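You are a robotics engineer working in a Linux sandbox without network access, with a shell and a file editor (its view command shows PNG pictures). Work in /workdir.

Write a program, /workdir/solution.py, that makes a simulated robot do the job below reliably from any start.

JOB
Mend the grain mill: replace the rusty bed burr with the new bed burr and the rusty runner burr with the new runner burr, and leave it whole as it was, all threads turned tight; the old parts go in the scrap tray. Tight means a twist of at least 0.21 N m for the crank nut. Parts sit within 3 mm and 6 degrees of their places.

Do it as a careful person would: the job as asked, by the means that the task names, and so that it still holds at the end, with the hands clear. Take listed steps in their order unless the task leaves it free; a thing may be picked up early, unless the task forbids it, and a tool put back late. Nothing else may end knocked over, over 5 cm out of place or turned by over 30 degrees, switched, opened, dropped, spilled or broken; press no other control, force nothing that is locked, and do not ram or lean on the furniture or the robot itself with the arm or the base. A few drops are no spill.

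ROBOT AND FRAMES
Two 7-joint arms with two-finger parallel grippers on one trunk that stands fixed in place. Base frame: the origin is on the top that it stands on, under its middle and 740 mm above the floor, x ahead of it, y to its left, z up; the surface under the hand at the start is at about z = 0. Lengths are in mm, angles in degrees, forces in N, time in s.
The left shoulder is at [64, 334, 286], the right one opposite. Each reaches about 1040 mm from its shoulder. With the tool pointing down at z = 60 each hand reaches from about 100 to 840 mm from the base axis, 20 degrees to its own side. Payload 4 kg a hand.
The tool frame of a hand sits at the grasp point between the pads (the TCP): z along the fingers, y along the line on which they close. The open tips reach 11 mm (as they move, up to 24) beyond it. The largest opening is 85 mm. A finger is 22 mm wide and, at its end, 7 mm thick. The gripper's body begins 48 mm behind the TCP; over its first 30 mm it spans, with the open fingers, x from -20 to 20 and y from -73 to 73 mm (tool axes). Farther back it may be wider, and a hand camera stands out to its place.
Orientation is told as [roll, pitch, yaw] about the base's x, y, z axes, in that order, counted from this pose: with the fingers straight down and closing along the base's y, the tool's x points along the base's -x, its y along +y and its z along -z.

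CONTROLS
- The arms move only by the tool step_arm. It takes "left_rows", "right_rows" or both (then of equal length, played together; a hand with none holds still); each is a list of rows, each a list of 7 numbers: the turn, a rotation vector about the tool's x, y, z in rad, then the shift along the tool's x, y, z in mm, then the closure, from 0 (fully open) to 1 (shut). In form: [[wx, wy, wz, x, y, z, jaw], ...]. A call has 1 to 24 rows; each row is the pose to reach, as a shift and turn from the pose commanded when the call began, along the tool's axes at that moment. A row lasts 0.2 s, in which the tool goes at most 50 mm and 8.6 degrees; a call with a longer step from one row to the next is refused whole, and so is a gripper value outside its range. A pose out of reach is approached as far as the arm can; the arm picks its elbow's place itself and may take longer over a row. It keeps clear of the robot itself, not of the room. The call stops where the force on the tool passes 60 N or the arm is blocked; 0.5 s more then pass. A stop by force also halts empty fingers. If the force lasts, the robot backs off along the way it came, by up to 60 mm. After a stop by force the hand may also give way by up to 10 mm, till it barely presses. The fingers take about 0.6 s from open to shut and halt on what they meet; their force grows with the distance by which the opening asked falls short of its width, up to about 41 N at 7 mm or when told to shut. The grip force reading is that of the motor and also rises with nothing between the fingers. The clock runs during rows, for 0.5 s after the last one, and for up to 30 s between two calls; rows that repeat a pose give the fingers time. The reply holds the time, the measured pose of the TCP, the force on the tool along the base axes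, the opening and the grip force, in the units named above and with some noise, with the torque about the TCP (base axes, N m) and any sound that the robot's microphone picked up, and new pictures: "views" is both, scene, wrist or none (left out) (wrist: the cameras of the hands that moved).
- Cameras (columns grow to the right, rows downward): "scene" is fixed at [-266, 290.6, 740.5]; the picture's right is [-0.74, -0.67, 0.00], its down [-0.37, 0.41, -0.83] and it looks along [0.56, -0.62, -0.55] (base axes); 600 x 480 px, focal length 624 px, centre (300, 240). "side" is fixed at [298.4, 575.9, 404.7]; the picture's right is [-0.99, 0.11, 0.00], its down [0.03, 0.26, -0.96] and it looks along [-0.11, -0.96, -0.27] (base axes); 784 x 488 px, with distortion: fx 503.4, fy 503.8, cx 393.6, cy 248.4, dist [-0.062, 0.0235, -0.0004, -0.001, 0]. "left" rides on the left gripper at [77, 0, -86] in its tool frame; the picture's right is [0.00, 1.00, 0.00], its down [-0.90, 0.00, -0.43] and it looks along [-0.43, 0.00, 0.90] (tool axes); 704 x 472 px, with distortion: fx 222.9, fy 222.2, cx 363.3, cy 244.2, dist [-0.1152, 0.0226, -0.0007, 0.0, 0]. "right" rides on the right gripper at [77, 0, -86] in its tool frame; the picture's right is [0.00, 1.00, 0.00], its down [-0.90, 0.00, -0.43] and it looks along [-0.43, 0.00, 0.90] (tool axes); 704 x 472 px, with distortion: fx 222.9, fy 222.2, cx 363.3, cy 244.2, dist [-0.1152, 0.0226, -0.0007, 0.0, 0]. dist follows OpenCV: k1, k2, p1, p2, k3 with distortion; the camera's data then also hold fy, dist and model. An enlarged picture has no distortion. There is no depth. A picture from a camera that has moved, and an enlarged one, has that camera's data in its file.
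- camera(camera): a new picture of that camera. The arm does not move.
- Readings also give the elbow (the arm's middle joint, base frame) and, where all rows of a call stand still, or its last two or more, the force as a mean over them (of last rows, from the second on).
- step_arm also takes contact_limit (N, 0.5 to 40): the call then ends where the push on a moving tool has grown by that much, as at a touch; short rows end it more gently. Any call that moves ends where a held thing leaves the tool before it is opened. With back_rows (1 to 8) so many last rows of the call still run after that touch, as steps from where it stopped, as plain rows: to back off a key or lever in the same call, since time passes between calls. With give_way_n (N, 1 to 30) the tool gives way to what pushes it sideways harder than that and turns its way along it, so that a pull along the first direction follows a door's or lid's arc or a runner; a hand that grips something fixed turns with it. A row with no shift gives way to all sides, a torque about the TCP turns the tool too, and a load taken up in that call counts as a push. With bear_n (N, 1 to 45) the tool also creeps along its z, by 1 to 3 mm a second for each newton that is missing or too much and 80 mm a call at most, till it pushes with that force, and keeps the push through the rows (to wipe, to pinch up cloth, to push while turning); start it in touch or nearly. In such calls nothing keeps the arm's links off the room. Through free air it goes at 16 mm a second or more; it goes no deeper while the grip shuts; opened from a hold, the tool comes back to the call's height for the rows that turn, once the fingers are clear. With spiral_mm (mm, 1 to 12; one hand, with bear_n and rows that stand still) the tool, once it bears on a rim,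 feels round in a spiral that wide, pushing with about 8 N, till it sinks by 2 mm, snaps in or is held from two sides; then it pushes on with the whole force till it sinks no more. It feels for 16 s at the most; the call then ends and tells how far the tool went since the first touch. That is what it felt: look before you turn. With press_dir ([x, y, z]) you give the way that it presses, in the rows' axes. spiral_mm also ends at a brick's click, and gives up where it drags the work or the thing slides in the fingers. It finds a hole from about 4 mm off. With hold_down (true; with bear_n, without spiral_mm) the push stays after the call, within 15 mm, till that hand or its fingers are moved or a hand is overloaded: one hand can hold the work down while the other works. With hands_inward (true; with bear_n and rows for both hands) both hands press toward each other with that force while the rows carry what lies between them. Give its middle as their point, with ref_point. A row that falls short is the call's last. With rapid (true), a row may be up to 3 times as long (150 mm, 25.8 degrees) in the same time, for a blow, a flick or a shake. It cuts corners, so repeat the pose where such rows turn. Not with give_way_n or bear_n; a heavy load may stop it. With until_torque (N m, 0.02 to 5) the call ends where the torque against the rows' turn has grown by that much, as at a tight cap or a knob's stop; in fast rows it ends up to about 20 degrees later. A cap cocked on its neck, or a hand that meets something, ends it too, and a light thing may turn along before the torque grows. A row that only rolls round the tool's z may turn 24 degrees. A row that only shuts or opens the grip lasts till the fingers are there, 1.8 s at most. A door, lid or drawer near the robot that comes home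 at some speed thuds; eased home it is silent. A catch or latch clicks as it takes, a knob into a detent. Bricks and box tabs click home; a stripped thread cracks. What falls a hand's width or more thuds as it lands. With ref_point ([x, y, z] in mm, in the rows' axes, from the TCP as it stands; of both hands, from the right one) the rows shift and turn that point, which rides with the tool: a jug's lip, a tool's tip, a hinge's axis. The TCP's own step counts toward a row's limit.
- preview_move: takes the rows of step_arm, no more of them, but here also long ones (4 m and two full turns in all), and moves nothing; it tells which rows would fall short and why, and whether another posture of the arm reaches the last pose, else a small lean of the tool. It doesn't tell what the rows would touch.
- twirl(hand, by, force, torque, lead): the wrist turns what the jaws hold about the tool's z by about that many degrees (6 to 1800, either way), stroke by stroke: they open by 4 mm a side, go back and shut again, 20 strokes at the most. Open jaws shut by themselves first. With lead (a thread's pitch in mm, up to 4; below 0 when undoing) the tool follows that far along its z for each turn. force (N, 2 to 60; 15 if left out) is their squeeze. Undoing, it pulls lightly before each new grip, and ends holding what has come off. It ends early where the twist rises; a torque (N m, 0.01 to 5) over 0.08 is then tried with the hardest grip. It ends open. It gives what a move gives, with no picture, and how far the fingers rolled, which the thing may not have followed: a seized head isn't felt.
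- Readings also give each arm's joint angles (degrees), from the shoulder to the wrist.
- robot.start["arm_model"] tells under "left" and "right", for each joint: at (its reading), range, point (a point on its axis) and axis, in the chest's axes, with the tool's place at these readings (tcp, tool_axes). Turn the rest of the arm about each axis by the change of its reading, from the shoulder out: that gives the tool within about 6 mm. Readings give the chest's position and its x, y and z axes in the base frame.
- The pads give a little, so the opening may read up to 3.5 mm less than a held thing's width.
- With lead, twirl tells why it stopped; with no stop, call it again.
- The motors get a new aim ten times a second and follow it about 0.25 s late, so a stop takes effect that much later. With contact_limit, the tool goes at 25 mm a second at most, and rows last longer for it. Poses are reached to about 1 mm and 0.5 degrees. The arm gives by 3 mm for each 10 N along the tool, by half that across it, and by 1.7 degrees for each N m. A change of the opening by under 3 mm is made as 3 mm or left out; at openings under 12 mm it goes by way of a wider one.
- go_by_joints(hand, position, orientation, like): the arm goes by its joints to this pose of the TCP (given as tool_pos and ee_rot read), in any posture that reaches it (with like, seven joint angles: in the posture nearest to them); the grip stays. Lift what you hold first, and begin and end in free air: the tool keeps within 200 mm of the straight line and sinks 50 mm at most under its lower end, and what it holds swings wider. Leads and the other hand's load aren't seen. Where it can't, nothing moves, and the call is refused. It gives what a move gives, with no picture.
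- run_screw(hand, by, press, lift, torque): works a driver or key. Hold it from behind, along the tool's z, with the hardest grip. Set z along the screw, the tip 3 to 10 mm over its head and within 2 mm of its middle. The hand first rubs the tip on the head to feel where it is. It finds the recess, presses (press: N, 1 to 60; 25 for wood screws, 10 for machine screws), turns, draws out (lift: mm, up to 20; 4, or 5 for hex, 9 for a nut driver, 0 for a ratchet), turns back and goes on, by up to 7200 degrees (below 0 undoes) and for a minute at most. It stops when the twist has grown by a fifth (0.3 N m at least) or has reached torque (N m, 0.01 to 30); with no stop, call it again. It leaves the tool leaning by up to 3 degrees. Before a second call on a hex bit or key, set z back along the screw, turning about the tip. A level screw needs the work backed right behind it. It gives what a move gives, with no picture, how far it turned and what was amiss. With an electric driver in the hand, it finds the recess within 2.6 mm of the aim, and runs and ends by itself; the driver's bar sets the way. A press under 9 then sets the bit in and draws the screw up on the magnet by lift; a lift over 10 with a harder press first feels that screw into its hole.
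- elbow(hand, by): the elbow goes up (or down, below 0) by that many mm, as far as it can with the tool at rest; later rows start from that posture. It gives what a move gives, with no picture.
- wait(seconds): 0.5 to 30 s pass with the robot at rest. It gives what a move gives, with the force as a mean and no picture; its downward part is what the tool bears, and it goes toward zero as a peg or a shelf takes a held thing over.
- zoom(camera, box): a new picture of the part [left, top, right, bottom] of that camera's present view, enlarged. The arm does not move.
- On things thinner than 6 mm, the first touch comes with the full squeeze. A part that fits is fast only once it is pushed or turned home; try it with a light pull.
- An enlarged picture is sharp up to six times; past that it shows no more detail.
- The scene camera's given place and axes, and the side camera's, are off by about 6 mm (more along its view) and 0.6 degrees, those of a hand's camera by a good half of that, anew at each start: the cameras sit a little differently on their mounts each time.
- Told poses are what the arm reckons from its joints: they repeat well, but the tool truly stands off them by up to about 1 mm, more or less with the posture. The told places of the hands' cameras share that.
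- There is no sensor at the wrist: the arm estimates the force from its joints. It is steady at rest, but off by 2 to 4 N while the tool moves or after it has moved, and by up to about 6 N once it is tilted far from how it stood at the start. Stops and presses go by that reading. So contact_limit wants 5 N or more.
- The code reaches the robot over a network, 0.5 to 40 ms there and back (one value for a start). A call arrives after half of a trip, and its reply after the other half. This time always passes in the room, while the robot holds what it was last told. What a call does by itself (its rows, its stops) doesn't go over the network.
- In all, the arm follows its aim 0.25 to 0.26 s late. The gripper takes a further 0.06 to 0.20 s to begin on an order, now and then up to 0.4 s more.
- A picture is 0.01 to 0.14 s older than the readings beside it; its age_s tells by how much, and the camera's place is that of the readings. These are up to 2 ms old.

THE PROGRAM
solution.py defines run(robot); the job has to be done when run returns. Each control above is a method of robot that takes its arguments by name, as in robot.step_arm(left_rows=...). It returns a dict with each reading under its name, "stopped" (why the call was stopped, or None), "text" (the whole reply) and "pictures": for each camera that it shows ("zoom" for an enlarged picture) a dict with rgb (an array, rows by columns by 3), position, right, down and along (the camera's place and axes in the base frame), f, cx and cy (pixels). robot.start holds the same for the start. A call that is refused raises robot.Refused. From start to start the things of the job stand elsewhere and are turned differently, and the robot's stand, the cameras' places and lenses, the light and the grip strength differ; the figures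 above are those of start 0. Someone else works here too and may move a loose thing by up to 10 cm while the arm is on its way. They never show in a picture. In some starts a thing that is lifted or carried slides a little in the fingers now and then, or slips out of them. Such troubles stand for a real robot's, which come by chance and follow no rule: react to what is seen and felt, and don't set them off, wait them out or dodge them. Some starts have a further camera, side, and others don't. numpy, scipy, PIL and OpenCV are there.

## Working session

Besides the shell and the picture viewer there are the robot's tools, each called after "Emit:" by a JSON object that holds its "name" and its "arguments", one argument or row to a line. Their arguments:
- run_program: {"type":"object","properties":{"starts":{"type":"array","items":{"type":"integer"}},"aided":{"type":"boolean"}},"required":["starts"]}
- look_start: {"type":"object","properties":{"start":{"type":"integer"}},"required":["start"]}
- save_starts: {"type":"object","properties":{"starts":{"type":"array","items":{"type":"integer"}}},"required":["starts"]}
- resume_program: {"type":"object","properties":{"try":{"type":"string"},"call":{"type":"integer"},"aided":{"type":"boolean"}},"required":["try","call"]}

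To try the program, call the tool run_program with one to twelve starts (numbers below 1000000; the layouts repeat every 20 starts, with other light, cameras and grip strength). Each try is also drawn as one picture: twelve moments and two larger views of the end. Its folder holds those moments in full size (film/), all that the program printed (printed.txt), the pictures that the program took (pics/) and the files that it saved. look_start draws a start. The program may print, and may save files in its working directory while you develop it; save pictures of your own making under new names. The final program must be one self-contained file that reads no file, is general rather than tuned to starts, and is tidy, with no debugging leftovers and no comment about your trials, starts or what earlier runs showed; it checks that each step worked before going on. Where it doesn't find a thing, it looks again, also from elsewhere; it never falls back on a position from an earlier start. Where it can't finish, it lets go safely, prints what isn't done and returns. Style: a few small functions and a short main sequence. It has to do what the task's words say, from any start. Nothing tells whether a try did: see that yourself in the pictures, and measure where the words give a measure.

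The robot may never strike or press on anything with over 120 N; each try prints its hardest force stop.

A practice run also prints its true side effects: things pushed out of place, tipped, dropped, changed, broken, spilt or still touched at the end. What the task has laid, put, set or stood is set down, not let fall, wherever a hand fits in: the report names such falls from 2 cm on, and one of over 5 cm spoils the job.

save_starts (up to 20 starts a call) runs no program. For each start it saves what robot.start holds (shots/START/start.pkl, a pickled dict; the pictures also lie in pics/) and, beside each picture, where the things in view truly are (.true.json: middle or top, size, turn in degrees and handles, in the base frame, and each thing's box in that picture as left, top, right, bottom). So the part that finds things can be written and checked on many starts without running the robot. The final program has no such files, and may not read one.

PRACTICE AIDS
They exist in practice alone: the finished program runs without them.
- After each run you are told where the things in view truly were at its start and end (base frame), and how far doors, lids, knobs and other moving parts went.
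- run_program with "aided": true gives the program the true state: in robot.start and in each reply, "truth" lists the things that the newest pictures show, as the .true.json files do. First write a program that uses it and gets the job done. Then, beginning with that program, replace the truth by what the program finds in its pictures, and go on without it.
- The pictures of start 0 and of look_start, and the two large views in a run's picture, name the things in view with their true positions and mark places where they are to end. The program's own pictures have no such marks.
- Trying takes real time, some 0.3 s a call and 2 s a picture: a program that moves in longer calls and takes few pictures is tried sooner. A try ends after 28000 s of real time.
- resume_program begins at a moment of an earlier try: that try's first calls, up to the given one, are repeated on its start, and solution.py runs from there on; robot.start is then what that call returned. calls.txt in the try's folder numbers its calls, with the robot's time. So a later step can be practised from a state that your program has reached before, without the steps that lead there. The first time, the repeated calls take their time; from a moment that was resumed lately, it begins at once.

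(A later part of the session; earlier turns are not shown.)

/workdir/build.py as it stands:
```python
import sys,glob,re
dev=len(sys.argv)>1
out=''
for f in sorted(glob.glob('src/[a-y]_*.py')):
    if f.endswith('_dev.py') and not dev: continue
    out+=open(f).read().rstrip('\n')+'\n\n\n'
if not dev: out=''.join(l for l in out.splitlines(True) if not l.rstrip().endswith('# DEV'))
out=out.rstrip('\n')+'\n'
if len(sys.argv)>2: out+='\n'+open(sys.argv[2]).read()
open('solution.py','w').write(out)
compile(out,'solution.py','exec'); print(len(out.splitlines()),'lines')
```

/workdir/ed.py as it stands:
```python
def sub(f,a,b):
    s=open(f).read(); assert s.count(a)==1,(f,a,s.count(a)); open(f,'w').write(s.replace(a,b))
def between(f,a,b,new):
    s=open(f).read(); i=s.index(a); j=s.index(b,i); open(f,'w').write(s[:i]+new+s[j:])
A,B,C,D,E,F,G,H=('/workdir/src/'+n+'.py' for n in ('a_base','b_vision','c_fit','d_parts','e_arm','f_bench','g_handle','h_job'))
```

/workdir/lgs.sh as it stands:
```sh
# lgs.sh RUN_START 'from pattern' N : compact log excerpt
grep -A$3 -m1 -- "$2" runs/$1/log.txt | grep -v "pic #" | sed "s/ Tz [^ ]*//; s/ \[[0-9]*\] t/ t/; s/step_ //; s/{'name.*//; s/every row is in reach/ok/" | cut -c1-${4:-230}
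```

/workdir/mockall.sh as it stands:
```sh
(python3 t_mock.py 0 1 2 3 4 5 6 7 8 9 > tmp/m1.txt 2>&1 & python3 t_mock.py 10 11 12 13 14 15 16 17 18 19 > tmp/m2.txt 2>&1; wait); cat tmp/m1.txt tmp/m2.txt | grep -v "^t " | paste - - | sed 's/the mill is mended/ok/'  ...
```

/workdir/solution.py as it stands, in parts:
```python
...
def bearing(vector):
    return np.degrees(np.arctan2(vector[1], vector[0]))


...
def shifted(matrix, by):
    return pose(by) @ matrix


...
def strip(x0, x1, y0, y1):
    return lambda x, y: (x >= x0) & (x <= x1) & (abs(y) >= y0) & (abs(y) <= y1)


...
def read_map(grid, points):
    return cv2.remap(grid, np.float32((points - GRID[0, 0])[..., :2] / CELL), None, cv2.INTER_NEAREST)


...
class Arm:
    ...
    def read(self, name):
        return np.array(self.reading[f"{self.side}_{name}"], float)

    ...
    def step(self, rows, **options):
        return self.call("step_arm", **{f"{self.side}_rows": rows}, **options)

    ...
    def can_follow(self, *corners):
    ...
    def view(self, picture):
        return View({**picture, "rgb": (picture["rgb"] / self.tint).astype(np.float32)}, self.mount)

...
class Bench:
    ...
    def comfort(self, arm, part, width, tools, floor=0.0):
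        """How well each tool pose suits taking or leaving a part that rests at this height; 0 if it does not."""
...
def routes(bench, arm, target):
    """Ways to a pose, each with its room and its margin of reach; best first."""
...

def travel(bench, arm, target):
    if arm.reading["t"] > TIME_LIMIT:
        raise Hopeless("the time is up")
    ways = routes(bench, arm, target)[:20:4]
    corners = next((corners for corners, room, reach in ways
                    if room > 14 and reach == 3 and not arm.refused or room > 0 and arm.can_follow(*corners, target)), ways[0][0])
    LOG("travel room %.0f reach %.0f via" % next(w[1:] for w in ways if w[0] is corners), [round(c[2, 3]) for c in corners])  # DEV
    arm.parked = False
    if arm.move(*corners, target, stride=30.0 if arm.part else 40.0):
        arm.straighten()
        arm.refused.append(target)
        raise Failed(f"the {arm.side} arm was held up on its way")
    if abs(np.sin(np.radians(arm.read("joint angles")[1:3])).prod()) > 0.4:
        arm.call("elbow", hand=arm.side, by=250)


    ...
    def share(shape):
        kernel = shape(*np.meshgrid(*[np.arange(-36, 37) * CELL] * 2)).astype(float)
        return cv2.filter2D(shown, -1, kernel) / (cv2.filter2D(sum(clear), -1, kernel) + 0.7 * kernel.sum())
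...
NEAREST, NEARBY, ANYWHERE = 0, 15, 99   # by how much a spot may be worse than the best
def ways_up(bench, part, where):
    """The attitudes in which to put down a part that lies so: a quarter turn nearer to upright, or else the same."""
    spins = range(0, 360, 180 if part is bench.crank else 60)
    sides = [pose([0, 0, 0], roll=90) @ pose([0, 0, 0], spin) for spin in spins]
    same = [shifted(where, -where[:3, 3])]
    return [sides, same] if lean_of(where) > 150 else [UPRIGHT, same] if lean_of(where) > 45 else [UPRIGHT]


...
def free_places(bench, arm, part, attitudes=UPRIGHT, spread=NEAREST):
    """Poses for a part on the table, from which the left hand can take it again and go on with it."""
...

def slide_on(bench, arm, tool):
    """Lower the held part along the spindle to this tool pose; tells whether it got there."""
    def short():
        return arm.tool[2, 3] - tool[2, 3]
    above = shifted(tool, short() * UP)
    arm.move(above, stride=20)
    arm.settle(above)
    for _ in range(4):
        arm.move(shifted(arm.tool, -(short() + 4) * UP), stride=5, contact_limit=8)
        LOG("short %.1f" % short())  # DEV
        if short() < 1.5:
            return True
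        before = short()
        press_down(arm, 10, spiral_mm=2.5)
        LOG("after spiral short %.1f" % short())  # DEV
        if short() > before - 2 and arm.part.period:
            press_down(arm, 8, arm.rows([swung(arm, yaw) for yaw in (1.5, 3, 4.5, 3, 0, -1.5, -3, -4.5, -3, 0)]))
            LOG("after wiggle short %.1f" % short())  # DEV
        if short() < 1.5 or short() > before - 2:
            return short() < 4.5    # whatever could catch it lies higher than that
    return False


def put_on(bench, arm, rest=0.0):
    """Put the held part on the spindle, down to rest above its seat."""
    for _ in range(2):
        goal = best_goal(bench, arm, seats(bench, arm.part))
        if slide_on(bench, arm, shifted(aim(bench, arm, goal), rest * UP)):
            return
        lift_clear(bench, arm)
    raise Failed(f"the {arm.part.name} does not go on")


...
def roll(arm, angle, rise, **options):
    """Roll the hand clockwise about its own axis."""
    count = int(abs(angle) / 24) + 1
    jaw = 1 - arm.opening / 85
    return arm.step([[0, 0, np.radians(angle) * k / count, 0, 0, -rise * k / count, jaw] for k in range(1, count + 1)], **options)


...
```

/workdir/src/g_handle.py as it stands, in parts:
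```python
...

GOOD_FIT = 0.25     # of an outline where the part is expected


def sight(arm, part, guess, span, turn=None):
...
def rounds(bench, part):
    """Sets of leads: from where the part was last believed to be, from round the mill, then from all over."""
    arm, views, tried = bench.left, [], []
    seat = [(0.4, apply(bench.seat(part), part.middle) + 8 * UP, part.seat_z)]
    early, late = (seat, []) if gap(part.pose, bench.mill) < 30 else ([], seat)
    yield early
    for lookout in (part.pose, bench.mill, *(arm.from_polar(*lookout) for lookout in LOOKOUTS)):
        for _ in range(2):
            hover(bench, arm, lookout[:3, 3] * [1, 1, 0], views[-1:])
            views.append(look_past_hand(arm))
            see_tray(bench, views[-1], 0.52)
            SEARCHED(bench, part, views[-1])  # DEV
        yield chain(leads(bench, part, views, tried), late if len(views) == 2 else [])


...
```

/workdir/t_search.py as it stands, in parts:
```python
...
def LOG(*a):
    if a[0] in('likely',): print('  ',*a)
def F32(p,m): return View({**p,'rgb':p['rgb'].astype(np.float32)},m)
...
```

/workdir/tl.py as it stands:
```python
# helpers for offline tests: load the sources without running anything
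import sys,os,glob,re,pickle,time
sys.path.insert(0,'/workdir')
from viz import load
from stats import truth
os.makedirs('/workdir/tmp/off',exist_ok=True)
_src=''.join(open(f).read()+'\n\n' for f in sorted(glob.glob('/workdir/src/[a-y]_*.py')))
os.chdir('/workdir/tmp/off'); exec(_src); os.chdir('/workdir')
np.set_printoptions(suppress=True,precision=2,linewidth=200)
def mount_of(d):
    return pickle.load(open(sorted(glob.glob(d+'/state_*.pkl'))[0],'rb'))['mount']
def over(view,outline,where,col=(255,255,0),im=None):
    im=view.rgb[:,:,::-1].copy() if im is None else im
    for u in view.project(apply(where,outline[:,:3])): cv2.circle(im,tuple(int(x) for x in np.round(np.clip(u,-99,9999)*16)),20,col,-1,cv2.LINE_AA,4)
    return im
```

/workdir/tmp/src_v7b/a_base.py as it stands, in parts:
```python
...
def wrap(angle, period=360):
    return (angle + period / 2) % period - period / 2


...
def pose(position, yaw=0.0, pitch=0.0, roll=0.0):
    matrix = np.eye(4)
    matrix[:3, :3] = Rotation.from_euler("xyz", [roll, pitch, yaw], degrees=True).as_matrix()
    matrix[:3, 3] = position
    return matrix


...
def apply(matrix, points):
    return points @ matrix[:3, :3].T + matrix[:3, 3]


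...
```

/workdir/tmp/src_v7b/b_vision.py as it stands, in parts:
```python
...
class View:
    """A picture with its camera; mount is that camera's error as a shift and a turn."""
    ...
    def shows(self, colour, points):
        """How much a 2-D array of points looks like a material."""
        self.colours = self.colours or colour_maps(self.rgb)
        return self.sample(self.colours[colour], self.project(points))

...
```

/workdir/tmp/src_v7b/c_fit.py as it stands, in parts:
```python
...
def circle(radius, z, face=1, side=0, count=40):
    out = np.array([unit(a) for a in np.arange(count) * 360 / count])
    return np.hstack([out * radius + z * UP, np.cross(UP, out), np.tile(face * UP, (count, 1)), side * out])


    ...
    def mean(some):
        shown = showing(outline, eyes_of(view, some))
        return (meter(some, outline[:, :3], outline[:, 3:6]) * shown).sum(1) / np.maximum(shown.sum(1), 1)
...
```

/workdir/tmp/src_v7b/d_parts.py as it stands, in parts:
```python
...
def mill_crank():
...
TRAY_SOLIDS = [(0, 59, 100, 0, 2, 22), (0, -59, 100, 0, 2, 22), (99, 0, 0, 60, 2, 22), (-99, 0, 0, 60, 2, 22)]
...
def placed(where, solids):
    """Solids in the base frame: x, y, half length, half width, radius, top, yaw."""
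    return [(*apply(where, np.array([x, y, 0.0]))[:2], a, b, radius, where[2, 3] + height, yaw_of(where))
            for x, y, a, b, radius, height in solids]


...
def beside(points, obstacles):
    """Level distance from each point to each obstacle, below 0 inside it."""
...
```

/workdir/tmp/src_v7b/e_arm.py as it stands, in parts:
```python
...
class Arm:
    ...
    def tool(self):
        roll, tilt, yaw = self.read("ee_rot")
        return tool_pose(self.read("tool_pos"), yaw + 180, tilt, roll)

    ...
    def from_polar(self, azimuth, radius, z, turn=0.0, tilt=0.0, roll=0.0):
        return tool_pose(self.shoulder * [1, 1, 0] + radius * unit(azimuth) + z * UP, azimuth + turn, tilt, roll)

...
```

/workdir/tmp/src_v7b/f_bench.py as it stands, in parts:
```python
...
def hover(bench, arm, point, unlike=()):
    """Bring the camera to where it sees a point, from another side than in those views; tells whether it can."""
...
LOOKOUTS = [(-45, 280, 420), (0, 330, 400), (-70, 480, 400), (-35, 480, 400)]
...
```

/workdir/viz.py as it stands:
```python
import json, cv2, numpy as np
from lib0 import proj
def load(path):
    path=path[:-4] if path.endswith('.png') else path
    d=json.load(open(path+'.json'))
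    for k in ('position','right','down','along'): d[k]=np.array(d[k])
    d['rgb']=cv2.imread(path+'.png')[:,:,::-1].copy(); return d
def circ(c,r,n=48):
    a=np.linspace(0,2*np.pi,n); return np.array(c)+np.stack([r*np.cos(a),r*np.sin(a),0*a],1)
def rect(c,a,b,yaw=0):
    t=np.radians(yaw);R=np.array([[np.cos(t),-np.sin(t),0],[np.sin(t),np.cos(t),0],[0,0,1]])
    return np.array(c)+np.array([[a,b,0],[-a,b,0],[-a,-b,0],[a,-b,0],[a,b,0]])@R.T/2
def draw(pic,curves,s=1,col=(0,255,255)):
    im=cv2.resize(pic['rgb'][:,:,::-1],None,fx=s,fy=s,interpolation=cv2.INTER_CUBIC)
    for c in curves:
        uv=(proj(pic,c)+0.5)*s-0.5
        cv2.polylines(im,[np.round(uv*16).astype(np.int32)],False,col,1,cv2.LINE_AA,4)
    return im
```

View /workdir/tmp/a.png

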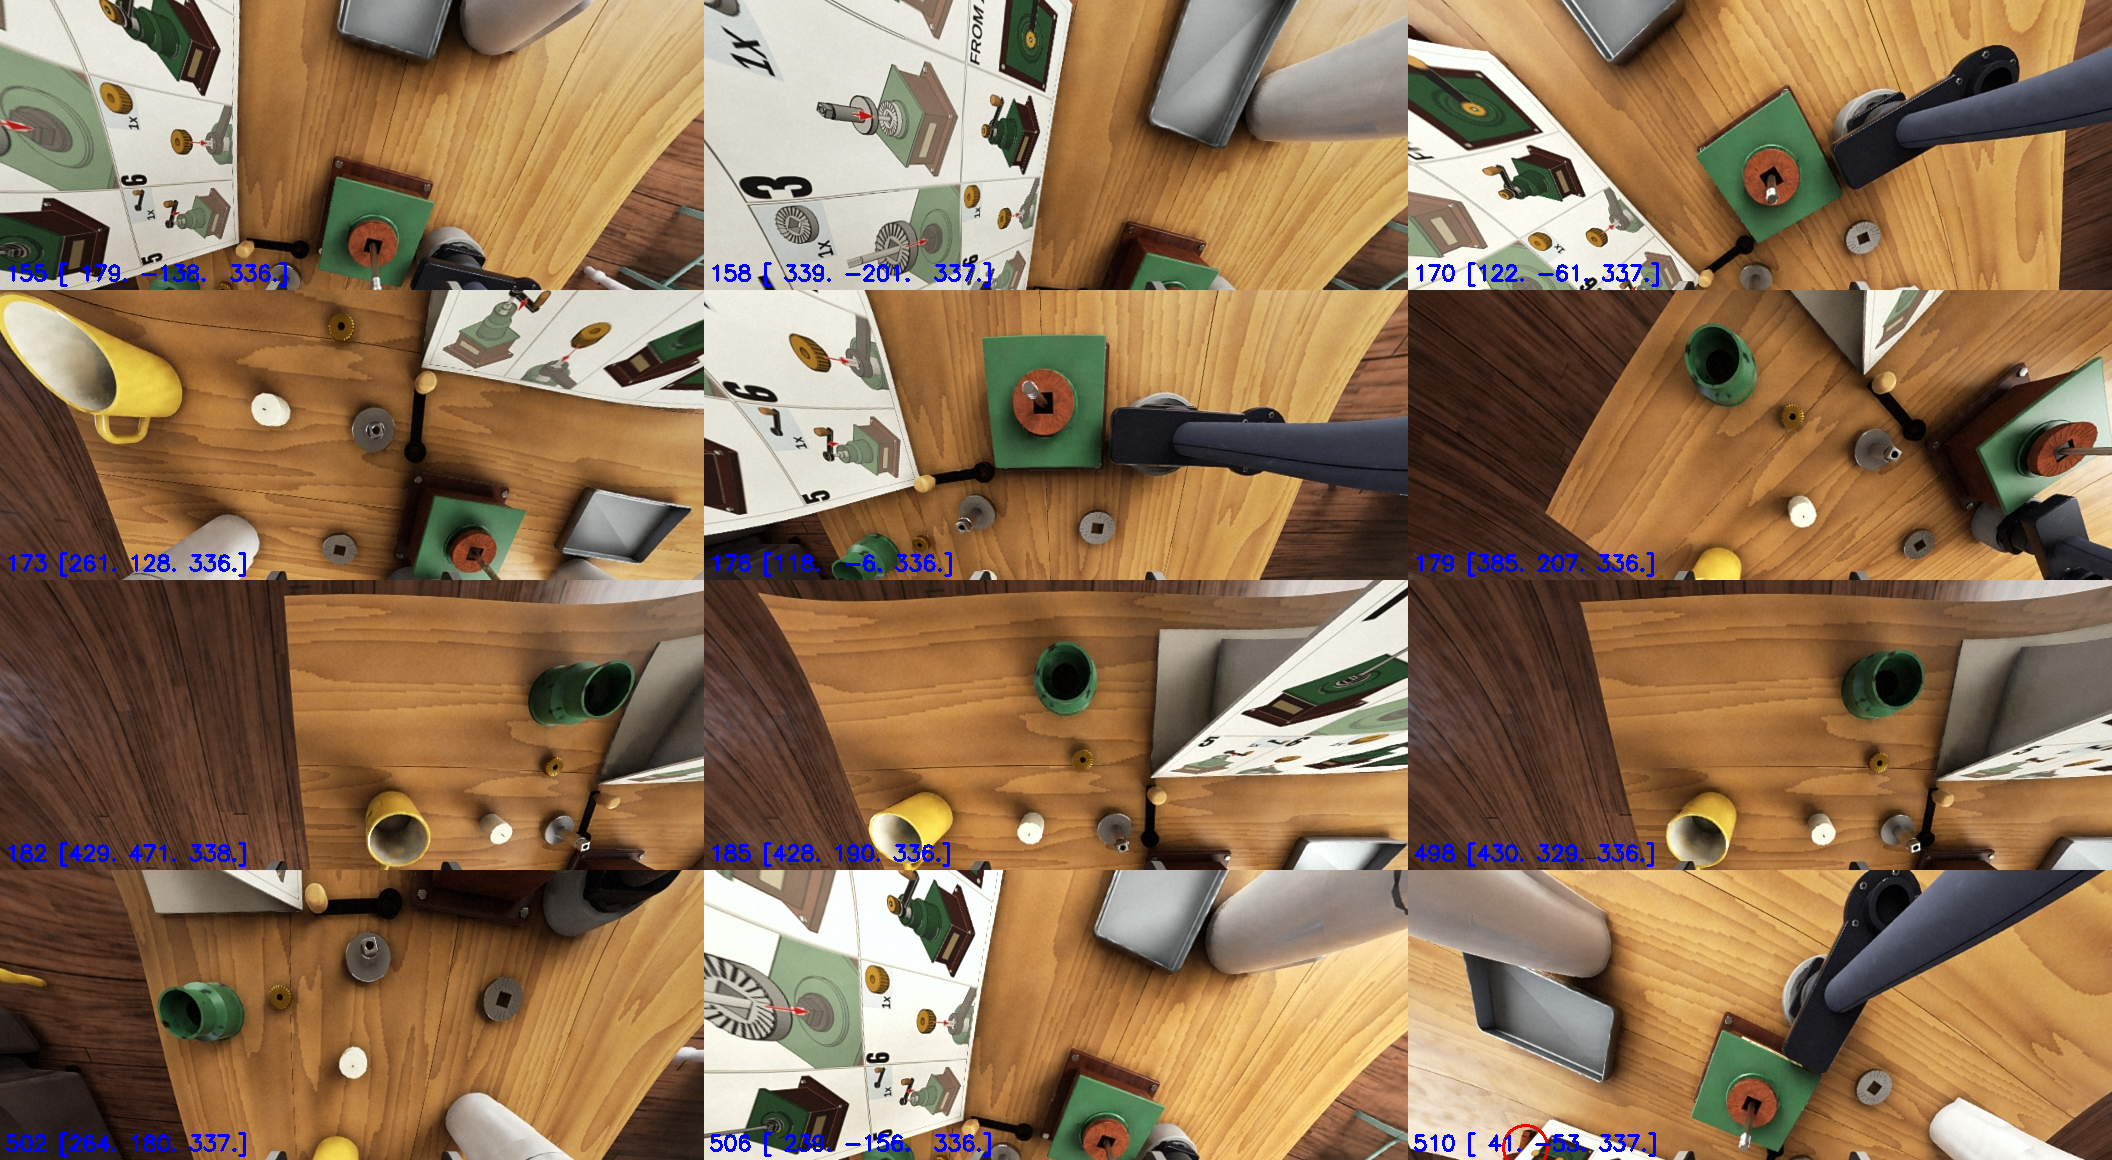

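```bash
cd /workdir; cat > e1.py <<'EOF'
from ed import *
sub(G,'''    for lookout in (part.pose, bench.mill, *(arm.from_polar(*lookout) for lookout in LOOKOUTS)):
        for _ in range(2):
            hover(bench, arm, lookout[:3, 3] * [1, 1, 0], views[-1:])
''','''    for spot in (part.pose[:3, 3] * [1, 1, 0], *(bench.mill[:3, 3] + SEARCH_SPOTS)):
        for _ in range(2):
            hover(bench, arm, spot, views[-1:])
''')
sub(G,'''GOOD_FIT = 0.25     # of an outline where the part is expected
''','''GOOD_FIT = 0.25     # of an outline where the part is expected
SEARCH_SPOTS = [(0, 0, 0), (170, -330, 0), (100, 250, 0), (-60, -300, 0), (330, 200, 0)]    # from the mill
''')
EOF
python3 e1.py; rm e1.py; python3 build.py; awk 'length>120{print FILENAME":"FNR": "length": "$0}' src/[a-h]_[b-z]*.py | grep -v "# DEV\|a_dev" | cut -c1-200; cat src/b_vision.py
```

```text
1718 lines
src/c_fit.py:102: 126:     hidden = (share[..., 0] > 0) & (np.linalg.norm((points + share * (eyes[:, None] - points))[..., :2], axis=2) < widest - 1)
src/c_fit.py:162: 121:     angles = [-bearing(faces.T), 180 - np.degrees(np.arccos(np.clip(faces[:, 2], -1, 1))), random.uniform(0, 360, count)]
src/d_parts.py:127: 125:     return lambda x, y: strip(-length - band, length + band, 0, width + band)(x, y) & ~strip(-length, length, 0, width)(x, y)
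src/d_parts.py:191: 121:         balls += [(0, side * (half + 12), tip - 42, 13), (0, side * (half / 2 + 32), -62, 20), (45, side * 20, -160, 32)]
src/f_bench.py:59: 127:         result[fine] = (margin > 3) * (np.minimum(margin, 25) + np.minimum(room, 60) / 20 + reach / 30 - 8 * tools[fine, 2, 2])
src/f_bench.py:82: 124:         for cost, via in ((0, []), (30, [halfway * [1, 0.8, 1, 1, 1, 1]]), (250, [(-55 * arm.sign, 400, 300, halfway[3])])):
src/f_bench.py:112: 130:                     if room > 14 and reach == 3 and not arm.refused or room > 0 and arm.can_follow(*corners, target)), ways[0][0])
src/f_bench.py:156: 126:     news = [np.linalg.norm(rays - (view.position - point) / np.linalg.norm(view.position - point), axis=1) for view in unlike]
src/f_bench.py:158: 128:     worth = np.minimum(room, 20) + 15 * ~hidden + 20 * np.min([np.full(len(tools), 0.6), *news], 0) - np.arange(len(tools)) / 30
src/g_handle.py:43: 121:     clear = [read_map(heights, cells + rays * (level - z)) <= level for level in np.arange(0, view.position[2] - 40, 10)]
src/g_handle.py:163: 126:     return np.vstack([bench.comfort(arm, part, width, (some[:, None] @ grips).reshape(-1, 4, 4), floor).reshape(len(some), -1)
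src/g_handle.py:284: 124:     worth = 1.5 * np.min(ease, 0) + np.minimum(room - size, 40) / 2 - np.linalg.norm(spots - bench.mill[:3, 3], axis=1) / 12
src/g_handle.py:297: 121:     goals, ease = free_places(bench, bench.left, part, ways_up(bench, part, poses[0])[0], ANYWHERE), np.zeros(len(poses))
src/h_job.py:22: 130:     return arm.step([[0, 0, np.radians(angle) * k / count, 0, 0, -rise * k / count, jaw] for k in range(1, count + 1)], **options)
# ---------------------------------------------------------------- pictures

def ramp(value, low, high):
    return np.clip((value - low) / (high - low), 0, 1)


def tint_of(picture):
    """A camera's colour cast: half of how far off the table's wood looks, since its sheen varies too."""
    pixels = np.log(picture["rgb"].reshape(-1, 3) + 6.0)
    warm = pixels[(pixels[:, 0] - pixels[:, 2] > 0.4) & (pixels[:, 0] > 4)]
    cast = np.median(warm - warm[:, 1:2], 0) - [0.36, 0, -0.48] if len(warm) > len(pixels) / 10 else np.zeros(3)
    return np.exp(np.clip(cast - cast.mean(), -0.2, 0.2) / 2)


def colour_maps(rgb):
    """How much each pixel looks like each material, from 0 to 1."""
    red, green, blue = np.log(rgb + 6).transpose(2, 0, 1)
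    u, v, light = red - green, green - blue, rgb.max(2)
    grey = ramp(u + v, 0.45, 0.3) * ramp(u, -0.25, -0.15)
    wood = ramp(u + v, 0.3, 0.45) * ramp(u, 0.66, 0.56) * ramp(v / np.maximum(u, 0.01), 0.7, 0.9)
    wood *= ramp(v / np.maximum(u, 0.01), 3.4, 2.8) * ramp(light, 20, 35)
    return {"wood": wood, "table": wood * ramp(light, 60, 80), "steel": grey * ramp(light, 25, 45),
            "paper": grey * ramp(light, 110, 150), "green": ramp(u, -0.12, -0.25), "black": ramp(light, 60, 35),
            "brass": ramp(v, 0.7, 0.9) * ramp(v - u, 0, 0.15), "rust": ramp(u, 0.55, 0.7) * ramp(light, 40, 60)}


class View:
    """A picture with its camera; mount is that camera's error as a shift and a turn."""

    def __init__(self, picture, mount=np.zeros(6)):
        self.picture, self.rgb, self.colours = picture, picture["rgb"], None
        axes = np.array([picture[key] for key in ("right", "down", "along")], float).T
        self.position = picture["position"] + axes @ mount[:3]
        self.axes = axes @ Rotation.from_rotvec(np.radians(mount[3:])).as_matrix()

    def project(self, points):
        local = (points - self.position) @ self.axes
        flat = local[..., :2] / np.maximum(local[..., 2:], 1e-3)
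        if self.picture.get("dist") is not None:
            k1, k2 = self.picture["dist"][:2]
            r2 = np.minimum((flat ** 2).sum(-1, keepdims=True), 9)
            flat = flat * (1 + k1 * r2 + k2 * r2 ** 2)
        focal = [self.picture["f"], self.picture.get("fy", self.picture["f"])]
        return flat * focal + [self.picture["cx"], self.picture["cy"]]

    def scale(self, point):
        """Pixels to the mm at a point."""
        return self.picture["f"] / ((point - self.position) @ self.axes[:, 2])

    def sample(self, image, pixels):
        return cv2.remap(image, np.clip(pixels, -9, 9999).astype(np.float32), None, cv2.INTER_LINEAR)

    def shows(self, colour, points):
        """How much a 2-D array of points looks like a material."""
        self.colours = self.colours or colour_maps(self.rgb)
        return self.sample(self.colours[colour], self.project(points))

    def plane(self, colour, z):
        return self.shows(colour, GRID + z * UP)


def ring(inner, outer):
    return lambda x, y: (np.hypot(x, y) >= inner) & (np.hypot(x, y) <= outer)


def strip(x0, x1, y0, y1):
    return lambda x, y: (x >= x0) & (x <= x1) & (abs(y) >= y0) & (abs(y) <= y1)


def match(views, marks, yaws=(0,), allowed=True, agree=1):
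    """Best place on the table for marks (material, height, shape, weight): its score and pose.

    The score of a place is the mean over the `agree` views that show it best.
    """
    every = np.s_[::2, ::2] if len(yaws) * len(views) > 40 else np.s_[:, :]
    planes = [[view.plane(colour, z)[every].copy() for colour, z, _, _ in marks] for view in views]
    x, y = (grid[every] for grid in np.meshgrid(*[np.arange(-104, 105) * CELL] * 2))
    allowed, best = np.broadcast_to(allowed, GRID_X.shape)[every], (-np.inf, None)
    for yaw in yaws:
        c, s, _ = unit(yaw)
        masks = [shape(c * x + s * y, c * y - s * x) for _, _, shape, _ in marks]
        used = np.maximum(abs(x), abs(y)) <= np.maximum(abs(x), abs(y))[np.any(masks, 0)].max()
        kernels = [mask[used].reshape(used.any(0).sum(), -1) * mark[3] / mask.sum() for mask, mark in zip(masks, marks)]
        scores = [sum(cv2.filter2D(plane, -1, kernel, borderType=cv2.BORDER_CONSTANT)
                      for plane, kernel in zip(maps, kernels)) for maps in planes]
        score = np.where(allowed, np.sort(scores, 0)[-agree:].mean(0), -1)
        at = np.unravel_index(score.argmax(), score.shape)
        if score[at] > best[0]:
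            best = (float(score[at]), pose([GRID_X[every][at], GRID_Y[every][at], 0], yaw))
    return best


def around(place, radius):
    return np.hypot(GRID_X - place[0, 3], GRID_Y - place[1, 3]) < radius


def read_map(grid, points):
    return cv2.remap(grid, np.float32((points - GRID[0, 0])[..., :2] / CELL), None, cv2.INTER_NEAREST)
```

```bash
cd /workdir; cat > e1.py <<'EOF'
from ed import *
sub(C,'''    hidden = (share[..., 0] > 0) & (np.linalg.norm((points + share * (eyes[:, None] - points))[..., :2], axis=2) < widest - 1)
''','''    crossings = points + share * (eyes[:, None] - points)
    hidden = (share[..., 0] > 0) & (np.linalg.norm(crossings[..., :2], axis=2) < widest - 1)
''')
sub(C,'''    angles = [-bearing(faces.T), 180 - np.degrees(np.arccos(np.clip(faces[:, 2], -1, 1))), random.uniform(0, 360, count)]
''','''    leans = 180 - np.degrees(np.arccos(np.clip(faces[:, 2], -1, 1)))
    angles = [-bearing(faces.T), leans, random.uniform(0, 360, count)]
''')
sub(D,'''    return lambda x, y: strip(-length - band, length + band, 0, width + band)(x, y) & ~strip(-length, length, 0, width)(x, y)
''','''    outer, inner = (strip(-length - more, length + more, 0, width + more) for more in (band, 0))
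    return lambda x, y: outer(x, y) & ~inner(x, y)
''')
sub(D,'''        balls += [(0, side * (half + 12), tip - 42, 13), (0, side * (half / 2 + 32), -62, 20), (45, side * 20, -160, 32)]
''','''        balls += [(0, side * (half + 12), tip - 42, 13), (0, side * (half / 2 + 32), -62, 20),
                  (45, side * 20, -160, 32)]
''')
sub(F,'''        result[fine] = (margin > 3) * (np.minimum(margin, 25) + np.minimum(room, 60) / 20 + reach / 30 - 8 * tools[fine, 2, 2])
''','''        extra = np.minimum(room, 60) / 20 + reach / 30 - 8 * tools[fine, 2, 2]
        result[fine] = (margin > 3) * (np.minimum(margin, 25) + extra)
''')
sub(F,'''        for cost, via in ((0, []), (30, [halfway * [1, 0.8, 1, 1, 1, 1]]), (250, [(-55 * arm.sign, 400, 300, halfway[3])])):
''','''        nearer, neutral = halfway * [1, 0.8, 1, 1, 1, 1], (-55 * arm.sign, 400, 300, halfway[3])
        for cost, via in ((0, []), (30, [nearer]), (250, [neutral])):
''')
sub(F,'''    ways = routes(bench, arm, target)[:20:4]
    corners = next((corners for corners, room, reach in ways
                    if room > 14 and reach == 3 and not arm.refused or room > 0 and arm.can_follow(*corners, target)), ways[0][0])
''','''
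    def will_do(corners, room, reach):
        return room > 14 and reach == 3 and not arm.refused or room > 0 and arm.can_follow(*corners, target)
    ways = routes(bench, arm, target)[:20:4]
    corners = next((way for way in ways if will_do(*way)), ways[0])[0]
''')
sub(F,'''def travel(bench, arm, target):
''','''def travel(bench, arm, target):
    """Take the hand to a pose by the best way that the arm can follow, and keep its elbow up."""
''')
sub(F,'''    news = [np.linalg.norm(rays - (view.position - point) / np.linalg.norm(view.position - point), axis=1) for view in unlike]
''','''    earlier = [(view.position - point) / np.linalg.norm(view.position - point) for view in unlike]
    novelty = np.min([np.full(len(tools), 0.6), *(np.linalg.norm(rays - ray, axis=1) for ray in earlier)], 0)
''')
sub(F,'''20 * np.min([np.full(len(tools), 0.6), *news], 0) - np''','''20 * novelty - np''')
sub(G,'''    clear = [read_map(heights, cells + rays * (level - z)) <= level for level in np.arange(0, view.position[2] - 40, 10)]
''','''    levels = np.arange(0, view.position[2] - 40, 10)
    clear = [read_map(heights, cells + rays * (level - z)) <= level for level in levels]
''')
sub(G,'''    return np.vstack([bench.comfort(arm, part, width, (some[:, None] @ grips).reshape(-1, 4, 4), floor).reshape(len(some), -1)
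                      for some in np.array_split(poses, len(poses) // 50 + 1)])
''','''    batches = [(some[:, None] @ grips).reshape(-1, 4, 4) for some in np.array_split(poses, len(poses) // 50 + 1)]
    return np.hstack([bench.comfort(arm, part, width, tools, floor) for tools in batches]).reshape(len(poses), -1)
''')
sub(G,'''    worth = 1.5 * np.min(ease, 0) + np.minimum(room - size, 40) / 2 - np.linalg.norm(spots - bench.mill[:3, 3], axis=1) / 12
''','''    distance = np.linalg.norm(spots - bench.mill[:3, 3], axis=1)
    worth = 1.5 * np.min(ease, 0) + np.minimum(room - size, 40) / 2 - distance / 12
''')
sub(G,'''    goals, ease = free_places(bench, bench.left, part, ways_up(bench, part, poses[0])[0], ANYWHERE), np.zeros(len(poses))
''','''    goals = free_places(bench, bench.left, part, ways_up(bench, part, poses[0])[0], ANYWHERE)
    ease = np.zeros(len(poses))
''')
sub(H,'''    jaw = 1 - arm.opening / 85
    return arm.step([[0, 0, np.radians(angle) * k / count, 0, 0, -rise * k / count, jaw] for k in range(1, count + 1)], **options)
''','''    turn, shift, jaw = np.radians(angle) / count, -rise / count, 1 - arm.opening / 85
    return arm.step([[0, 0, turn * k, 0, 0, shift * k, jaw] for k in range(1, count + 1)], **options)
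''')
EOF
python3 e1.py; rm e1.py; python3 build.py; awk 'length>120' solution.py | wc -l; grep -n "DEV\|LOG\|SAVE\|pickle\|open(" solution.py | head; python3 - <<'EOF'
import ast,re,collections
s=open('/workdir/solution.py').read(); t=ast.parse(s)
defs=[n.name for n in ast.walk(t) if isinstance(n,(ast.FunctionDef,ast.ClassDef))]+[x.id for n in t.body if isinstance(n,ast.Assign) for tg in n.targets for x in ast.walk(tg) if isinstance(x,ast.Name)]+[a.asname or a.name for n in t.body if isinstance(n,(ast.Import,ast.ImportFrom)) for a in n.names]
for d in set(defs):
    if len(re.findall(r'\b'+re.escape(d)+r'\b',s))<2: print('unused',d)
# undefined names
import builtins
bound=set(dir(builtins))|set(defs)|{n.id for n in ast.walk(t) if isinstance(n,ast.Name) and not isinstance(n.ctx,ast.Load)}|{a.arg for a in ast.walk(t) if isinstance(a,ast.arg)}|{h.name for h in ast.walk(t) if isinstance(h,ast.ExceptHandler)}
print('undefined',{n.id for n in ast.walk(t) if isinstance(n,ast.Name)}-bound)
# unused locals
for f in ast.walk(t):
    if isinstance(f,ast.FunctionDef):
        st={n.id for n in ast.walk(f) if isinstance(n,ast.Name) and isinstance(n.ctx,ast.Store)}|{a.arg for a in f.args.args}; ld={n.id for n in ast.walk(f) if isinstance(n,ast.Name) and isinstance(n.ctx,ast.Load)}
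        if st-ld-{'_','self'}: print(f.name,st-ld-{'_','self'})
EOF
python3 build.py dev; sh mockall.sh 2>&1 | cut -c1-150 | tail -44
```

```text
1731 lines
3
unused run
undefined set()
slide_on {'bench'}
1821 lines
0 ok	    calls 208 reach 99 4s cl:34 hl:34 rr:30 rb:21 nb:20 nr:34 hl:34 cl:34 cn:43 travel 20.0
1 ok	    calls 219 reach 99 6s cl:35 hl:34 rr:30 rb:21 nb:43 nb:22 nr:34 hl:34 cl:35 cn:43 travel 20.0
2 ok	    calls 223 reach 99 11s cl:34 hl:17 rr:30 rb:21 nb:15 nb:22 nr:33 hl:34 cl:34 cn:43 travel 20.0
3 ok	    calls 222 reach 99 7s cl:34 hl:34 rr:30 rb:20 nb:38 nb:22 nr:31 hl:34 cl:34 cn:43 travel 20.0
4 ok	    calls 210 reach 99 6s cl:35 hl:26 rr:30 rb:20 nb:20 nr:35 hl:34 cl:36 cn:43 travel 20.0
5 ok	    calls 221 reach 99 8s cl:28 hl:33 rr:30 rb:21 nb:25 nb:22 nr:31 hl:33 cl:36 cn:43 travel 20.0
6 ok	    calls 222 reach 99 29s cl:23 hl:33 rr:29 rb:20 nb:20 nb:23 nr:34 hl:33 cl:36 cn:42 travel 10.0
7 ok	    calls 221 reach 99 8s cl:36 hl:34 rr:30 rb:21 nb:30 nb:21 nr:35 hl:34 cl:36 cn:43 travel 20.0
8 ok	    calls 225 reach 99 26s cl:29 hl:25 rr:29 rb:20 nb:22 nb:19 nr:34 hl:34 cl:36 cn:43 travel 20.0
9 ok	    calls 225 reach 99 15s cl:27 hl:34 rr:28 rb:20 nb:26 nb:22 nr:34 hl:34 cl:36 cn:43 travel 20.0
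10 ok	    calls 218 reach 99 5s cl:36 hl:34 rr:30 rb:21 nb:31 nb:21 nr:33 hl:34 cl:36 cn:42 travel 20.0
11 ok	    calls 222 reach 99 7s cl:34 hl:34 rr:30 rb:20 nb:38 nb:23 nr:34 hl:34 cl:34 cn:43 travel 20.0
12 ok	    calls 221 reach 99 13s cl:35 hl:34 rr:30 rb:21 nb:30 nb:24 nr:35 hl:34 cl:35 cn:43 travel 20.0
13 ok	    calls 223 reach 99 9s cl:20 hl:34 rr:29 rb:20 nb:33 nb:23 nr:35 hl:34 cl:36 cn:43 travel 20.0
14 ok	    calls 223 reach 99 9s cl:36 hl:34 rr:30 rb:20 nb:20 nb:21 nr:35 hl:34 cl:36 cn:43 travel 20.0
15 ok	    calls 222 reach -5 23s cl:33 hl:34 rr:30 rb:21 nb:30 nb:23 nr:34 hl:34 cl:36 cn:43 travel 20.0
16 ok	    calls 220 reach 99 9s cl:34 hl:33 rr:30 rb:20 nb:38 nb:23 nr:34 hl:33 cl:34 cn:43 travel 20.0
17 ok	    calls 221 reach 99 9s cl:36 hl:34 rr:30 rb:21 nb:20 nb:22 nr:25 hl:34 cl:36 cn:43 travel 20.0
18 ok	    calls 222 reach 99 9s cl:35 hl:34 rr:30 rb:21 nb:24 nb:23 nr:35 hl:34 cl:36 cn:43 travel 20.0
19 ok	    calls 221 reach 99 7s cl:36 hl:34 rr:29 rb:20 nb:36 nb:23 nr:30 hl:34 cl:36 cn:43 travel 20.0
```

```bash
cd /workdir; cat > e1.py <<'EOF'
from ed import *
sub(G,'def slide_on(bench, arm, tool):','def slide_on(arm, tool):'); sub(G,'if slide_on(bench, arm, shifted(','if slide_on(arm, shifted(')
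EOF
python3 e1.py; rm e1.py; python3 build.py; awk 'length>120{print FNR": "$0}' solution.py; python3 build.py dev; (timeout 400 python3 t_search.py 55 3 69 > tmp/o1.txt 2>&1 & ROLL=1 timeout 400 python3 t_mc.py 501 14 > tmp/o2.txt 2>&1; wait); grep -v "likely\|examined" tmp/o1.txt | tail; cut -c1-140 tmp/o2.txt | tail -16
```

```text
1731 lines
615:         return [[*map(float, turn), *map(float, step[:3, 3]), 1 - self.opening / 85] for turn, step in zip(turns, steps)]
623:         return np.array([bearing(offset), np.hypot(*offset[:2]), tool[2, 3], wrap(heading - bearing(offset)), tilt, roll])
672:         return np.min([distance - 258, 716 - distance, 125 - abs(turn), 150 - abs(twist), 4 * (bend - 8), 3 * (118 - bend),
1821 lines
55 runs/016_start122 hopper [240.0, -180.0, 120.0] 0 believed (255.6 -131.8 228.9 y-99.6 l0.1) 4 3
  FOUND [ 239. -181.  120.] 0 28s
3 runs/013_start103 hopper [86.0, -46.0, 37.0] 93 believed (183.7 -76.5 123.0 y-134.9 l0.3) 2 1
  FOUND [ 84. -45.  36.] 94 27s
69 runs/016_start128 crank [140.0, -74.0, 176.0] 18 believed (166.0 -2.7 209.4 y-74.4 l0.2) 6 5
  FOUND [ 218. -413.   16.] 111 79s
nut180 K 11 (491.7 -51.4 15.0 y70.4 l180.0) mill [340.  70.] near 1 ok | - 23 21 23 | nudges 0 | far 408 | room 20.0 reach 99 39s
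bed180 K 11 (351.1 216.6 12.0 y81.9 l180.0) mill [340.  70.] near 0 ok | 15 20 23 | nudges 0 | far 487 | room 20.0 reach 99 8s
bed0 K 7 (192.7 62.7 0.0 y172.8 l0.0) mill [ 240. -130.] near 1 ok | 41 21 | nudges 0 | far 137 | room 20.0 reach 99 1s
nut0 K 15 (332.2 134.0 0.0 y-23.2 l0.0) mill [ 240. -130.] near 1 ok | 28 | nudges 0 | far 0 | room 20.0 reach 99 0s
crank0 K 16 (204.5 72.2 0.7 y59.6 l2.8) mill [340.  70.] near 1 ok | 22 | nudges 0 | far 0 | room 20.0 reach 99 0s
hopper0 K 5 (252.1 205.6 0.0 y-12.7 l0.0) mill [ 190. -180.] near 2 ok | 47 31 | nudges 0 | far 175 | room 20.0 reach 99 1s
runner0 K 9 (335.4 34.2 0.0 y-39.9 l0.0) mill [240. -80.] near 1 ok | 32 | nudges 0 | far 0 | room 20.0 reach 99 0s
the new runner burr had to be pushed clear
runner112 K 8 (119.7 229.3 33.1 y-156.6 l111.4) mill [140. -30.] near 1 ok | R- R- R16 25 33 | nudges 1 | far 538 | room 20.0 reach 99 28s
oldrunner K 11 (334.1 -40.8 32.4 y32.9 l111.4) mill [340.  70.] near 1 ok | 12 47 | nudges 0 | far 378 | room 20.0 reach 99 6s
hopper93 K 15 (138.2 -136.4 38.8 y-61.8 l94.3) mill [ 240. -130.] near 1 ok | 3. 33 | nudges 0 | far 651 | room 20.0 reach 99 5s
hopper103 K 16 (438.1 261.9 43.1 y-101.4 l101.2) mill [340.  70.] near -9 ok | - 22 21 33 | nudges 0 | far 377 | room 20.0 reach 99 7s
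crank82 K 13 (532.0 264.1 15.0 y70.6 l90.0) mill [190. -80.] near -7 ok | - - 46 34 36 | nudges 0 | far 332 | room 20.0 reach 99 5s
crank163 K 9 (211.3 3.8 15.0 y170.7 l90.0) mill [240. -80.] near 1 ok | - 28 14 36 | nudges 0 | far 504 | room 20.0 reach 99 5s
the crank nut had to be pushed clear
nut90 K 3 (333.1 -39.3 14.6 y-111.5 l90.0) mill [340.  70.] near 1 ok | 16 43 | nudges 1 | far 404 | room 20.0 reach 99 26s
```

```bash
cd /workdir; cat > e1.py <<'EOF'
from ed import *
sub(E,'''        return [[*map(float, turn), *map(float, step[:3, 3]), 1 - self.opening / 85] for turn, step in zip(turns, steps)]
''','''        return np.c_[turns, steps[:, :3, 3], np.full(len(steps), 1 - self.opening / 85)].tolist()
''')
sub(E,'''        return np.array([bearing(offset), np.hypot(*offset[:2]), tool[2, 3], wrap(heading - bearing(offset)), tilt, roll])
''','''        azimuth = bearing(offset)
        return np.array([azimuth, np.hypot(*offset[:2]), tool[2, 3], wrap(heading - azimuth), tilt, roll])
''')
sub(E,'''        return np.min([distance - 258, 716 - distance, 125 - abs(turn), 150 - abs(twist), 4 * (bend - 8), 3 * (118 - bend),
                       past_mast, level], 0) / 2
''','''        return np.min([distance - 258, 716 - distance, 125 - abs(turn), 150 - abs(twist), 4 * (bend - 8),
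                       3 * (118 - bend), past_mast, level], 0) / 2
''')
EOF
python3 e1.py; rm e1.py; python3 build.py dev; grep -A12 "^69" tmp/o1.txt; grep -h "^likely\|^examined" runs/016_start128/log.txt | sed "s/{'name.*//" | cut -c1-130 | head -12; sed -i "s/if a\[0\] in('likely',)/if a[0] in('likely',) or a[0].startswith('tray again')/" t_search.py; timeout 300 python3 t_search.py 69
```

```text
1822 lines
69 runs/016_start128 crank [140.0, -74.0, 176.0] 18 believed (166.0 -2.7 209.4 y-74.4 l0.2) 6 5
   likely crank 0.48 [ 120. -150.   11.] 
   examined [ 120. -150.   11.] 0.0 0.09
   likely crank 0.40 [140. -29. 176.] 
   examined [140. -29. 176.] 162 0.29
   likely crank 0.35 [ 225. -405.   11.] 
   examined [ 225. -405.   11.] 0.0 0.43
  FOUND [ 218. -413.   16.] 111 79s
likely crank nut 0.41 [ 10. -62.  12.] TRUE (11.0 -65.0 7.5 y78 l90)
examined crank nut 0.52 [ 10. -62.  12.] (17.1 -66.7 14.6 y74.7 l90.0) middle [ 10. -65.  15.] 
likely crank 0.52 [ 70. 142.  11.] TRUE (139.3 -33.0 156.0 y-89 l18)
examined crank 0.14 [ 70. 142.  11.] (71.9 136.8 19.2 y-102.1 l129.8) middle [ 57. 138.   6.] 
likely crank 0.52 [208. -52.  11.] TRUE (139.3 -33.0 156.0 y-89 l18)
examined crank 0.22 [208. -52.  11.] (209.4 -58.1 14.3 y89.4 l73.1) middle [190. -57.  20.] 
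likely crank 0.80 [ 80. -15. 171.] TRUE (139.3 -33.0 156.0 y-89 l18)
examined crank 0.17 [ 80. -15. 171.] (60.0 -18.2 175.0 y-0.1 l90.0) middle [ 60. -38. 175.] 
likely crank 0.79 [168.   5.  92.] TRUE (139.3 -33.0 156.0 y-89 l18)
examined crank 0.21 [168.   5.  92.] (144.1 -6.5 168.3 y170.0 l89.5) middle [140. -26. 168.] 
likely crank 0.74 [ 228. -402.   11.] TRUE (139.3 -33.0 156.0 y-89 l18)
examined crank 0.43 [ 228. -402.   11.] (218.7 -418.9 17.6 y178.9 l111.0) middle [ 218. -400.   10.] 
69 runs/016_start128 crank [140.0, -74.0, 176.0] 18 believed (166.0 -2.7 209.4 y-74.4 l0.2) 6 5
   tray again 0.21 steel 0.00 (191.4 -204.6 0.0 y90.4 l0.0)
   tray again 0.44 steel 0.68 (184.8 -314.1 0.0 y90.8 l0.0)
   likely crank 0.48 [ 120. -150.   11.] 
   examined [ 120. -150.   11.] 0.0 0.09
   likely crank 0.40 [140. -29. 176.] 
   examined [140. -29. 176.] 162 0.29
   tray again 0.11 steel 0.00 (158.0 -307.3 0.0 y91.0 l0.0)
   tray again 0.72 steel 1.00 (182.8 -314.2 0.0 y90.7 l0.0)
   likely crank 0.35 [ 225. -405.   11.] 
   examined [ 225. -405.   11.] 0.0 0.43
  FOUND [ 218. -413.   16.] 111 73s
```

```bash
cd /workdir; python3 - <<'EOF'
exec(open('tl.py').read())
c=mill_crank()
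for d in sorted(glob.glob('runs/01[368]_start*')):
    for f in sorted(glob.glob(d+'/e*.pkl')):
        e=pickle.load(open(f,'rb'))
        if e['name']!='crank' or 'scrap tray' not in e['truth']: continue
        tr=e['truth']['scrap tray']; T=pose([*tr['centre'][:2],0],tr['yaw']); pts=apply(e['found'],c.core); w=beside(pts,placed(T,TRAY_SOLIDS)).min(1)
        if w.mean()<40:
            t=e['truth']['mill crank']; err=np.linalg.norm(apply(e['found'],np.array([41.,0,20]))-t['centre'])
            V=[View({**p,'rgb':p['rgb'].astype(np.float32)},e['mount']) for p in e['pictures']]; k=apply(e['found'],np.array([[[85+x,y,28+z] for x in(-4,4) for y in (-4,4) for z in (-4,4)]],float))
            print(f[5:],'%.2f err %.0f walls mean %.1f max %.1f'%(e['score'],err,w.mean(),w.max()),np.round(apply(np.linalg.inv(T),pts).mean(0)),'knob',[(round(float(v.shows('wood',k).mean()),2),round(float(v.shows('steel',k).mean()+v.shows('black',k).mean()),2)) for v in V])
EOF
```

```text
016_start127/e145.pkl 0.51 err 2 walls mean 35.5 max 62.1 [-67. -94.  19.] knob [(1.0, 0.0), (1.0, 0.0), (1.0, 0.0)]
016_start128/e181.pkl 0.43 err 364 walls mean 3.2 max 10.2 [94. 17. 20.] knob [(0.0, 1.13), (0.0, 1.35), (0.0, 1.28)]
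018_start140/e129.pkl 0.21 err 18 walls mean 1.8 max 9.6 [-102.    6.   15.] knob [(0.24, 0.76), (0.5, 0.5), (0.13, 0.87)]
018_start140/e206.pkl 0.42 err 160 walls mean 6.6 max 14.2 [ 90. -12.  24.] knob [(0.0, 1.06), (0.0, 1.17), (0.0, 1.12)]
018_start140/e238.pkl 0.38 err 179 walls mean 11.0 max 32.3 [86. 29. 30.] knob [(0.0, 1.0), (0.0, 1.0), (0.0, 1.0)]
018_start140/e336.pkl 0.40 err 165 walls mean 12.1 max 22.9 [84. 19. 33.] knob [(0.0, 1.0), (0.0, 1.0), (0.0, 1.0)]
018_start140/e399.pkl 0.40 err 167 walls mean 10.1 max 19.6 [87. 19. 30.] knob [(0.0, 1.0), (0.0, 1.0), (0.0, 1.0)]
018_start140/e473.pkl 0.40 err 168 walls mean 9.7 max 17.6 [87. 19. 28.] knob [(0.0, 1.0), (0.0, 1.0), (0.0, 1.0)]
```

```bash
cd /workdir; python3 - <<'EOF'
exec(open('tl.py').read())
c=mill_crank(); R=[]
for d in sorted(glob.glob('runs/01[3568]_start*')):
    for f in sorted(glob.glob(d+'/e*.pkl')):
        e=pickle.load(open(f,'rb'))
        if e['name']!='crank' or 'mill crank' not in e['truth'] or e['score']<.2: continue
        t=e['truth']['mill crank']; err=np.linalg.norm(apply(e['found'],np.array([41.,0,20]))-t['centre'])
        V=[View({**p,'rgb':p['rgb'].astype(np.float32)},e['mount']) for p in e['pictures']]; k=apply(e['found'],circle(5,28,count=8)[None,:,:3]+[85,0,0])
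        w=[float(v.shows('wood',k).mean()) for v in V]; R.append((err<35,round(max(w),2),round(np.mean(w),2),round(e['score'],2),round(err),f[5:]))
for r in sorted(R):
    if not r[0] or r[2]<.8: print(*r)
print(sum(r[0] for r in R),'true')
EOF
```

```text
False 0.0 0.0 0.21 70 016_start128/e166.pkl
False 0.0 0.0 0.22 178 016_start128/e141.pkl
False 0.0 0.0 0.26 276 016_start127/e130.pkl
False 0.0 0.0 0.31 282 016_start127/e121.pkl
False 0.0 0.0 0.36 88 013_start111/e204.pkl
False 0.0 0.0 0.38 179 018_start140/e238.pkl
False 0.0 0.0 0.4 165 018_start140/e336.pkl
False 0.0 0.0 0.4 167 018_start140/e399.pkl
False 0.0 0.0 0.4 168 018_start140/e473.pkl
False 0.0 0.0 0.42 160 018_start140/e206.pkl
False 0.0 0.0 0.43 364 016_start128/e181.pkl
False 0.48 0.18 0.32 96 016_start122/e153.pkl
False 0.58 0.19 0.26 222 016_start138/e465.pkl
False 0.77 0.43 0.2 272 018_start140/e113.pkl
False 1.0 0.53 0.21 327 016_start121/e120.pkl
False 1.0 0.58 0.25 321 016_start121/e153.pkl
False 1.0 0.81 0.31 368 013_start115/e181.pkl
False 1.0 1.0 0.46 345 013_start111/e194.pkl
True 0.11 0.04 0.24 30 016_start122/e144.pkl
True 0.23 0.18 0.39 3 013_start115/e339.pkl
True 0.37 0.17 0.21 18 018_start140/e129.pkl
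True 0.62 0.21 0.48 30 013_start117/e154.pkl
True 0.62 0.25 0.5 31 013_start117/e164.pkl
True 0.62 0.33 0.5 2 013_start115/e306.pkl
True 0.62 0.41 0.54 2 018_start155/e368.pkl
True 0.66 0.42 0.56 1 018_start153/e133.pkl
True 0.69 0.45 0.58 1 018_start147/e394.pkl
True 0.69 0.47 0.51 3 018_start147/e323.pkl
True 0.73 0.4 0.58 2 018_start155/e394.pkl
True 0.78 0.55 0.54 0 018_start153/e456.pkl
True 0.79 0.39 0.47 3 016_start136/e239.pkl
True 0.8 0.38 0.51 1 018_start155/e342.pkl
True 0.83 0.44 0.38 2 016_start120/e154.pkl
True 0.83 0.55 0.54 2 018_start153/e488.pkl
True 0.85 0.41 0.56 2 013_start103/e158.pkl
True 0.87 0.55 0.5 2 016_start122/e489.pkl
True 0.87 0.59 0.33 4 018_start140/e144.pkl
True 0.87 0.68 0.51 2 018_start148/e120.pkl
True 0.88 0.73 0.44 1 013_start105/e153.pkl
True 0.89 0.77 0.52 1 016_start133/e152.pkl
True 0.91 0.52 0.63 1 016_start136/e267.pkl
True 0.92 0.74 0.44 3 016_start133/e227.pkl
True 1.0 0.71 0.6 2 016_start122/e513.pkl
42 true
```

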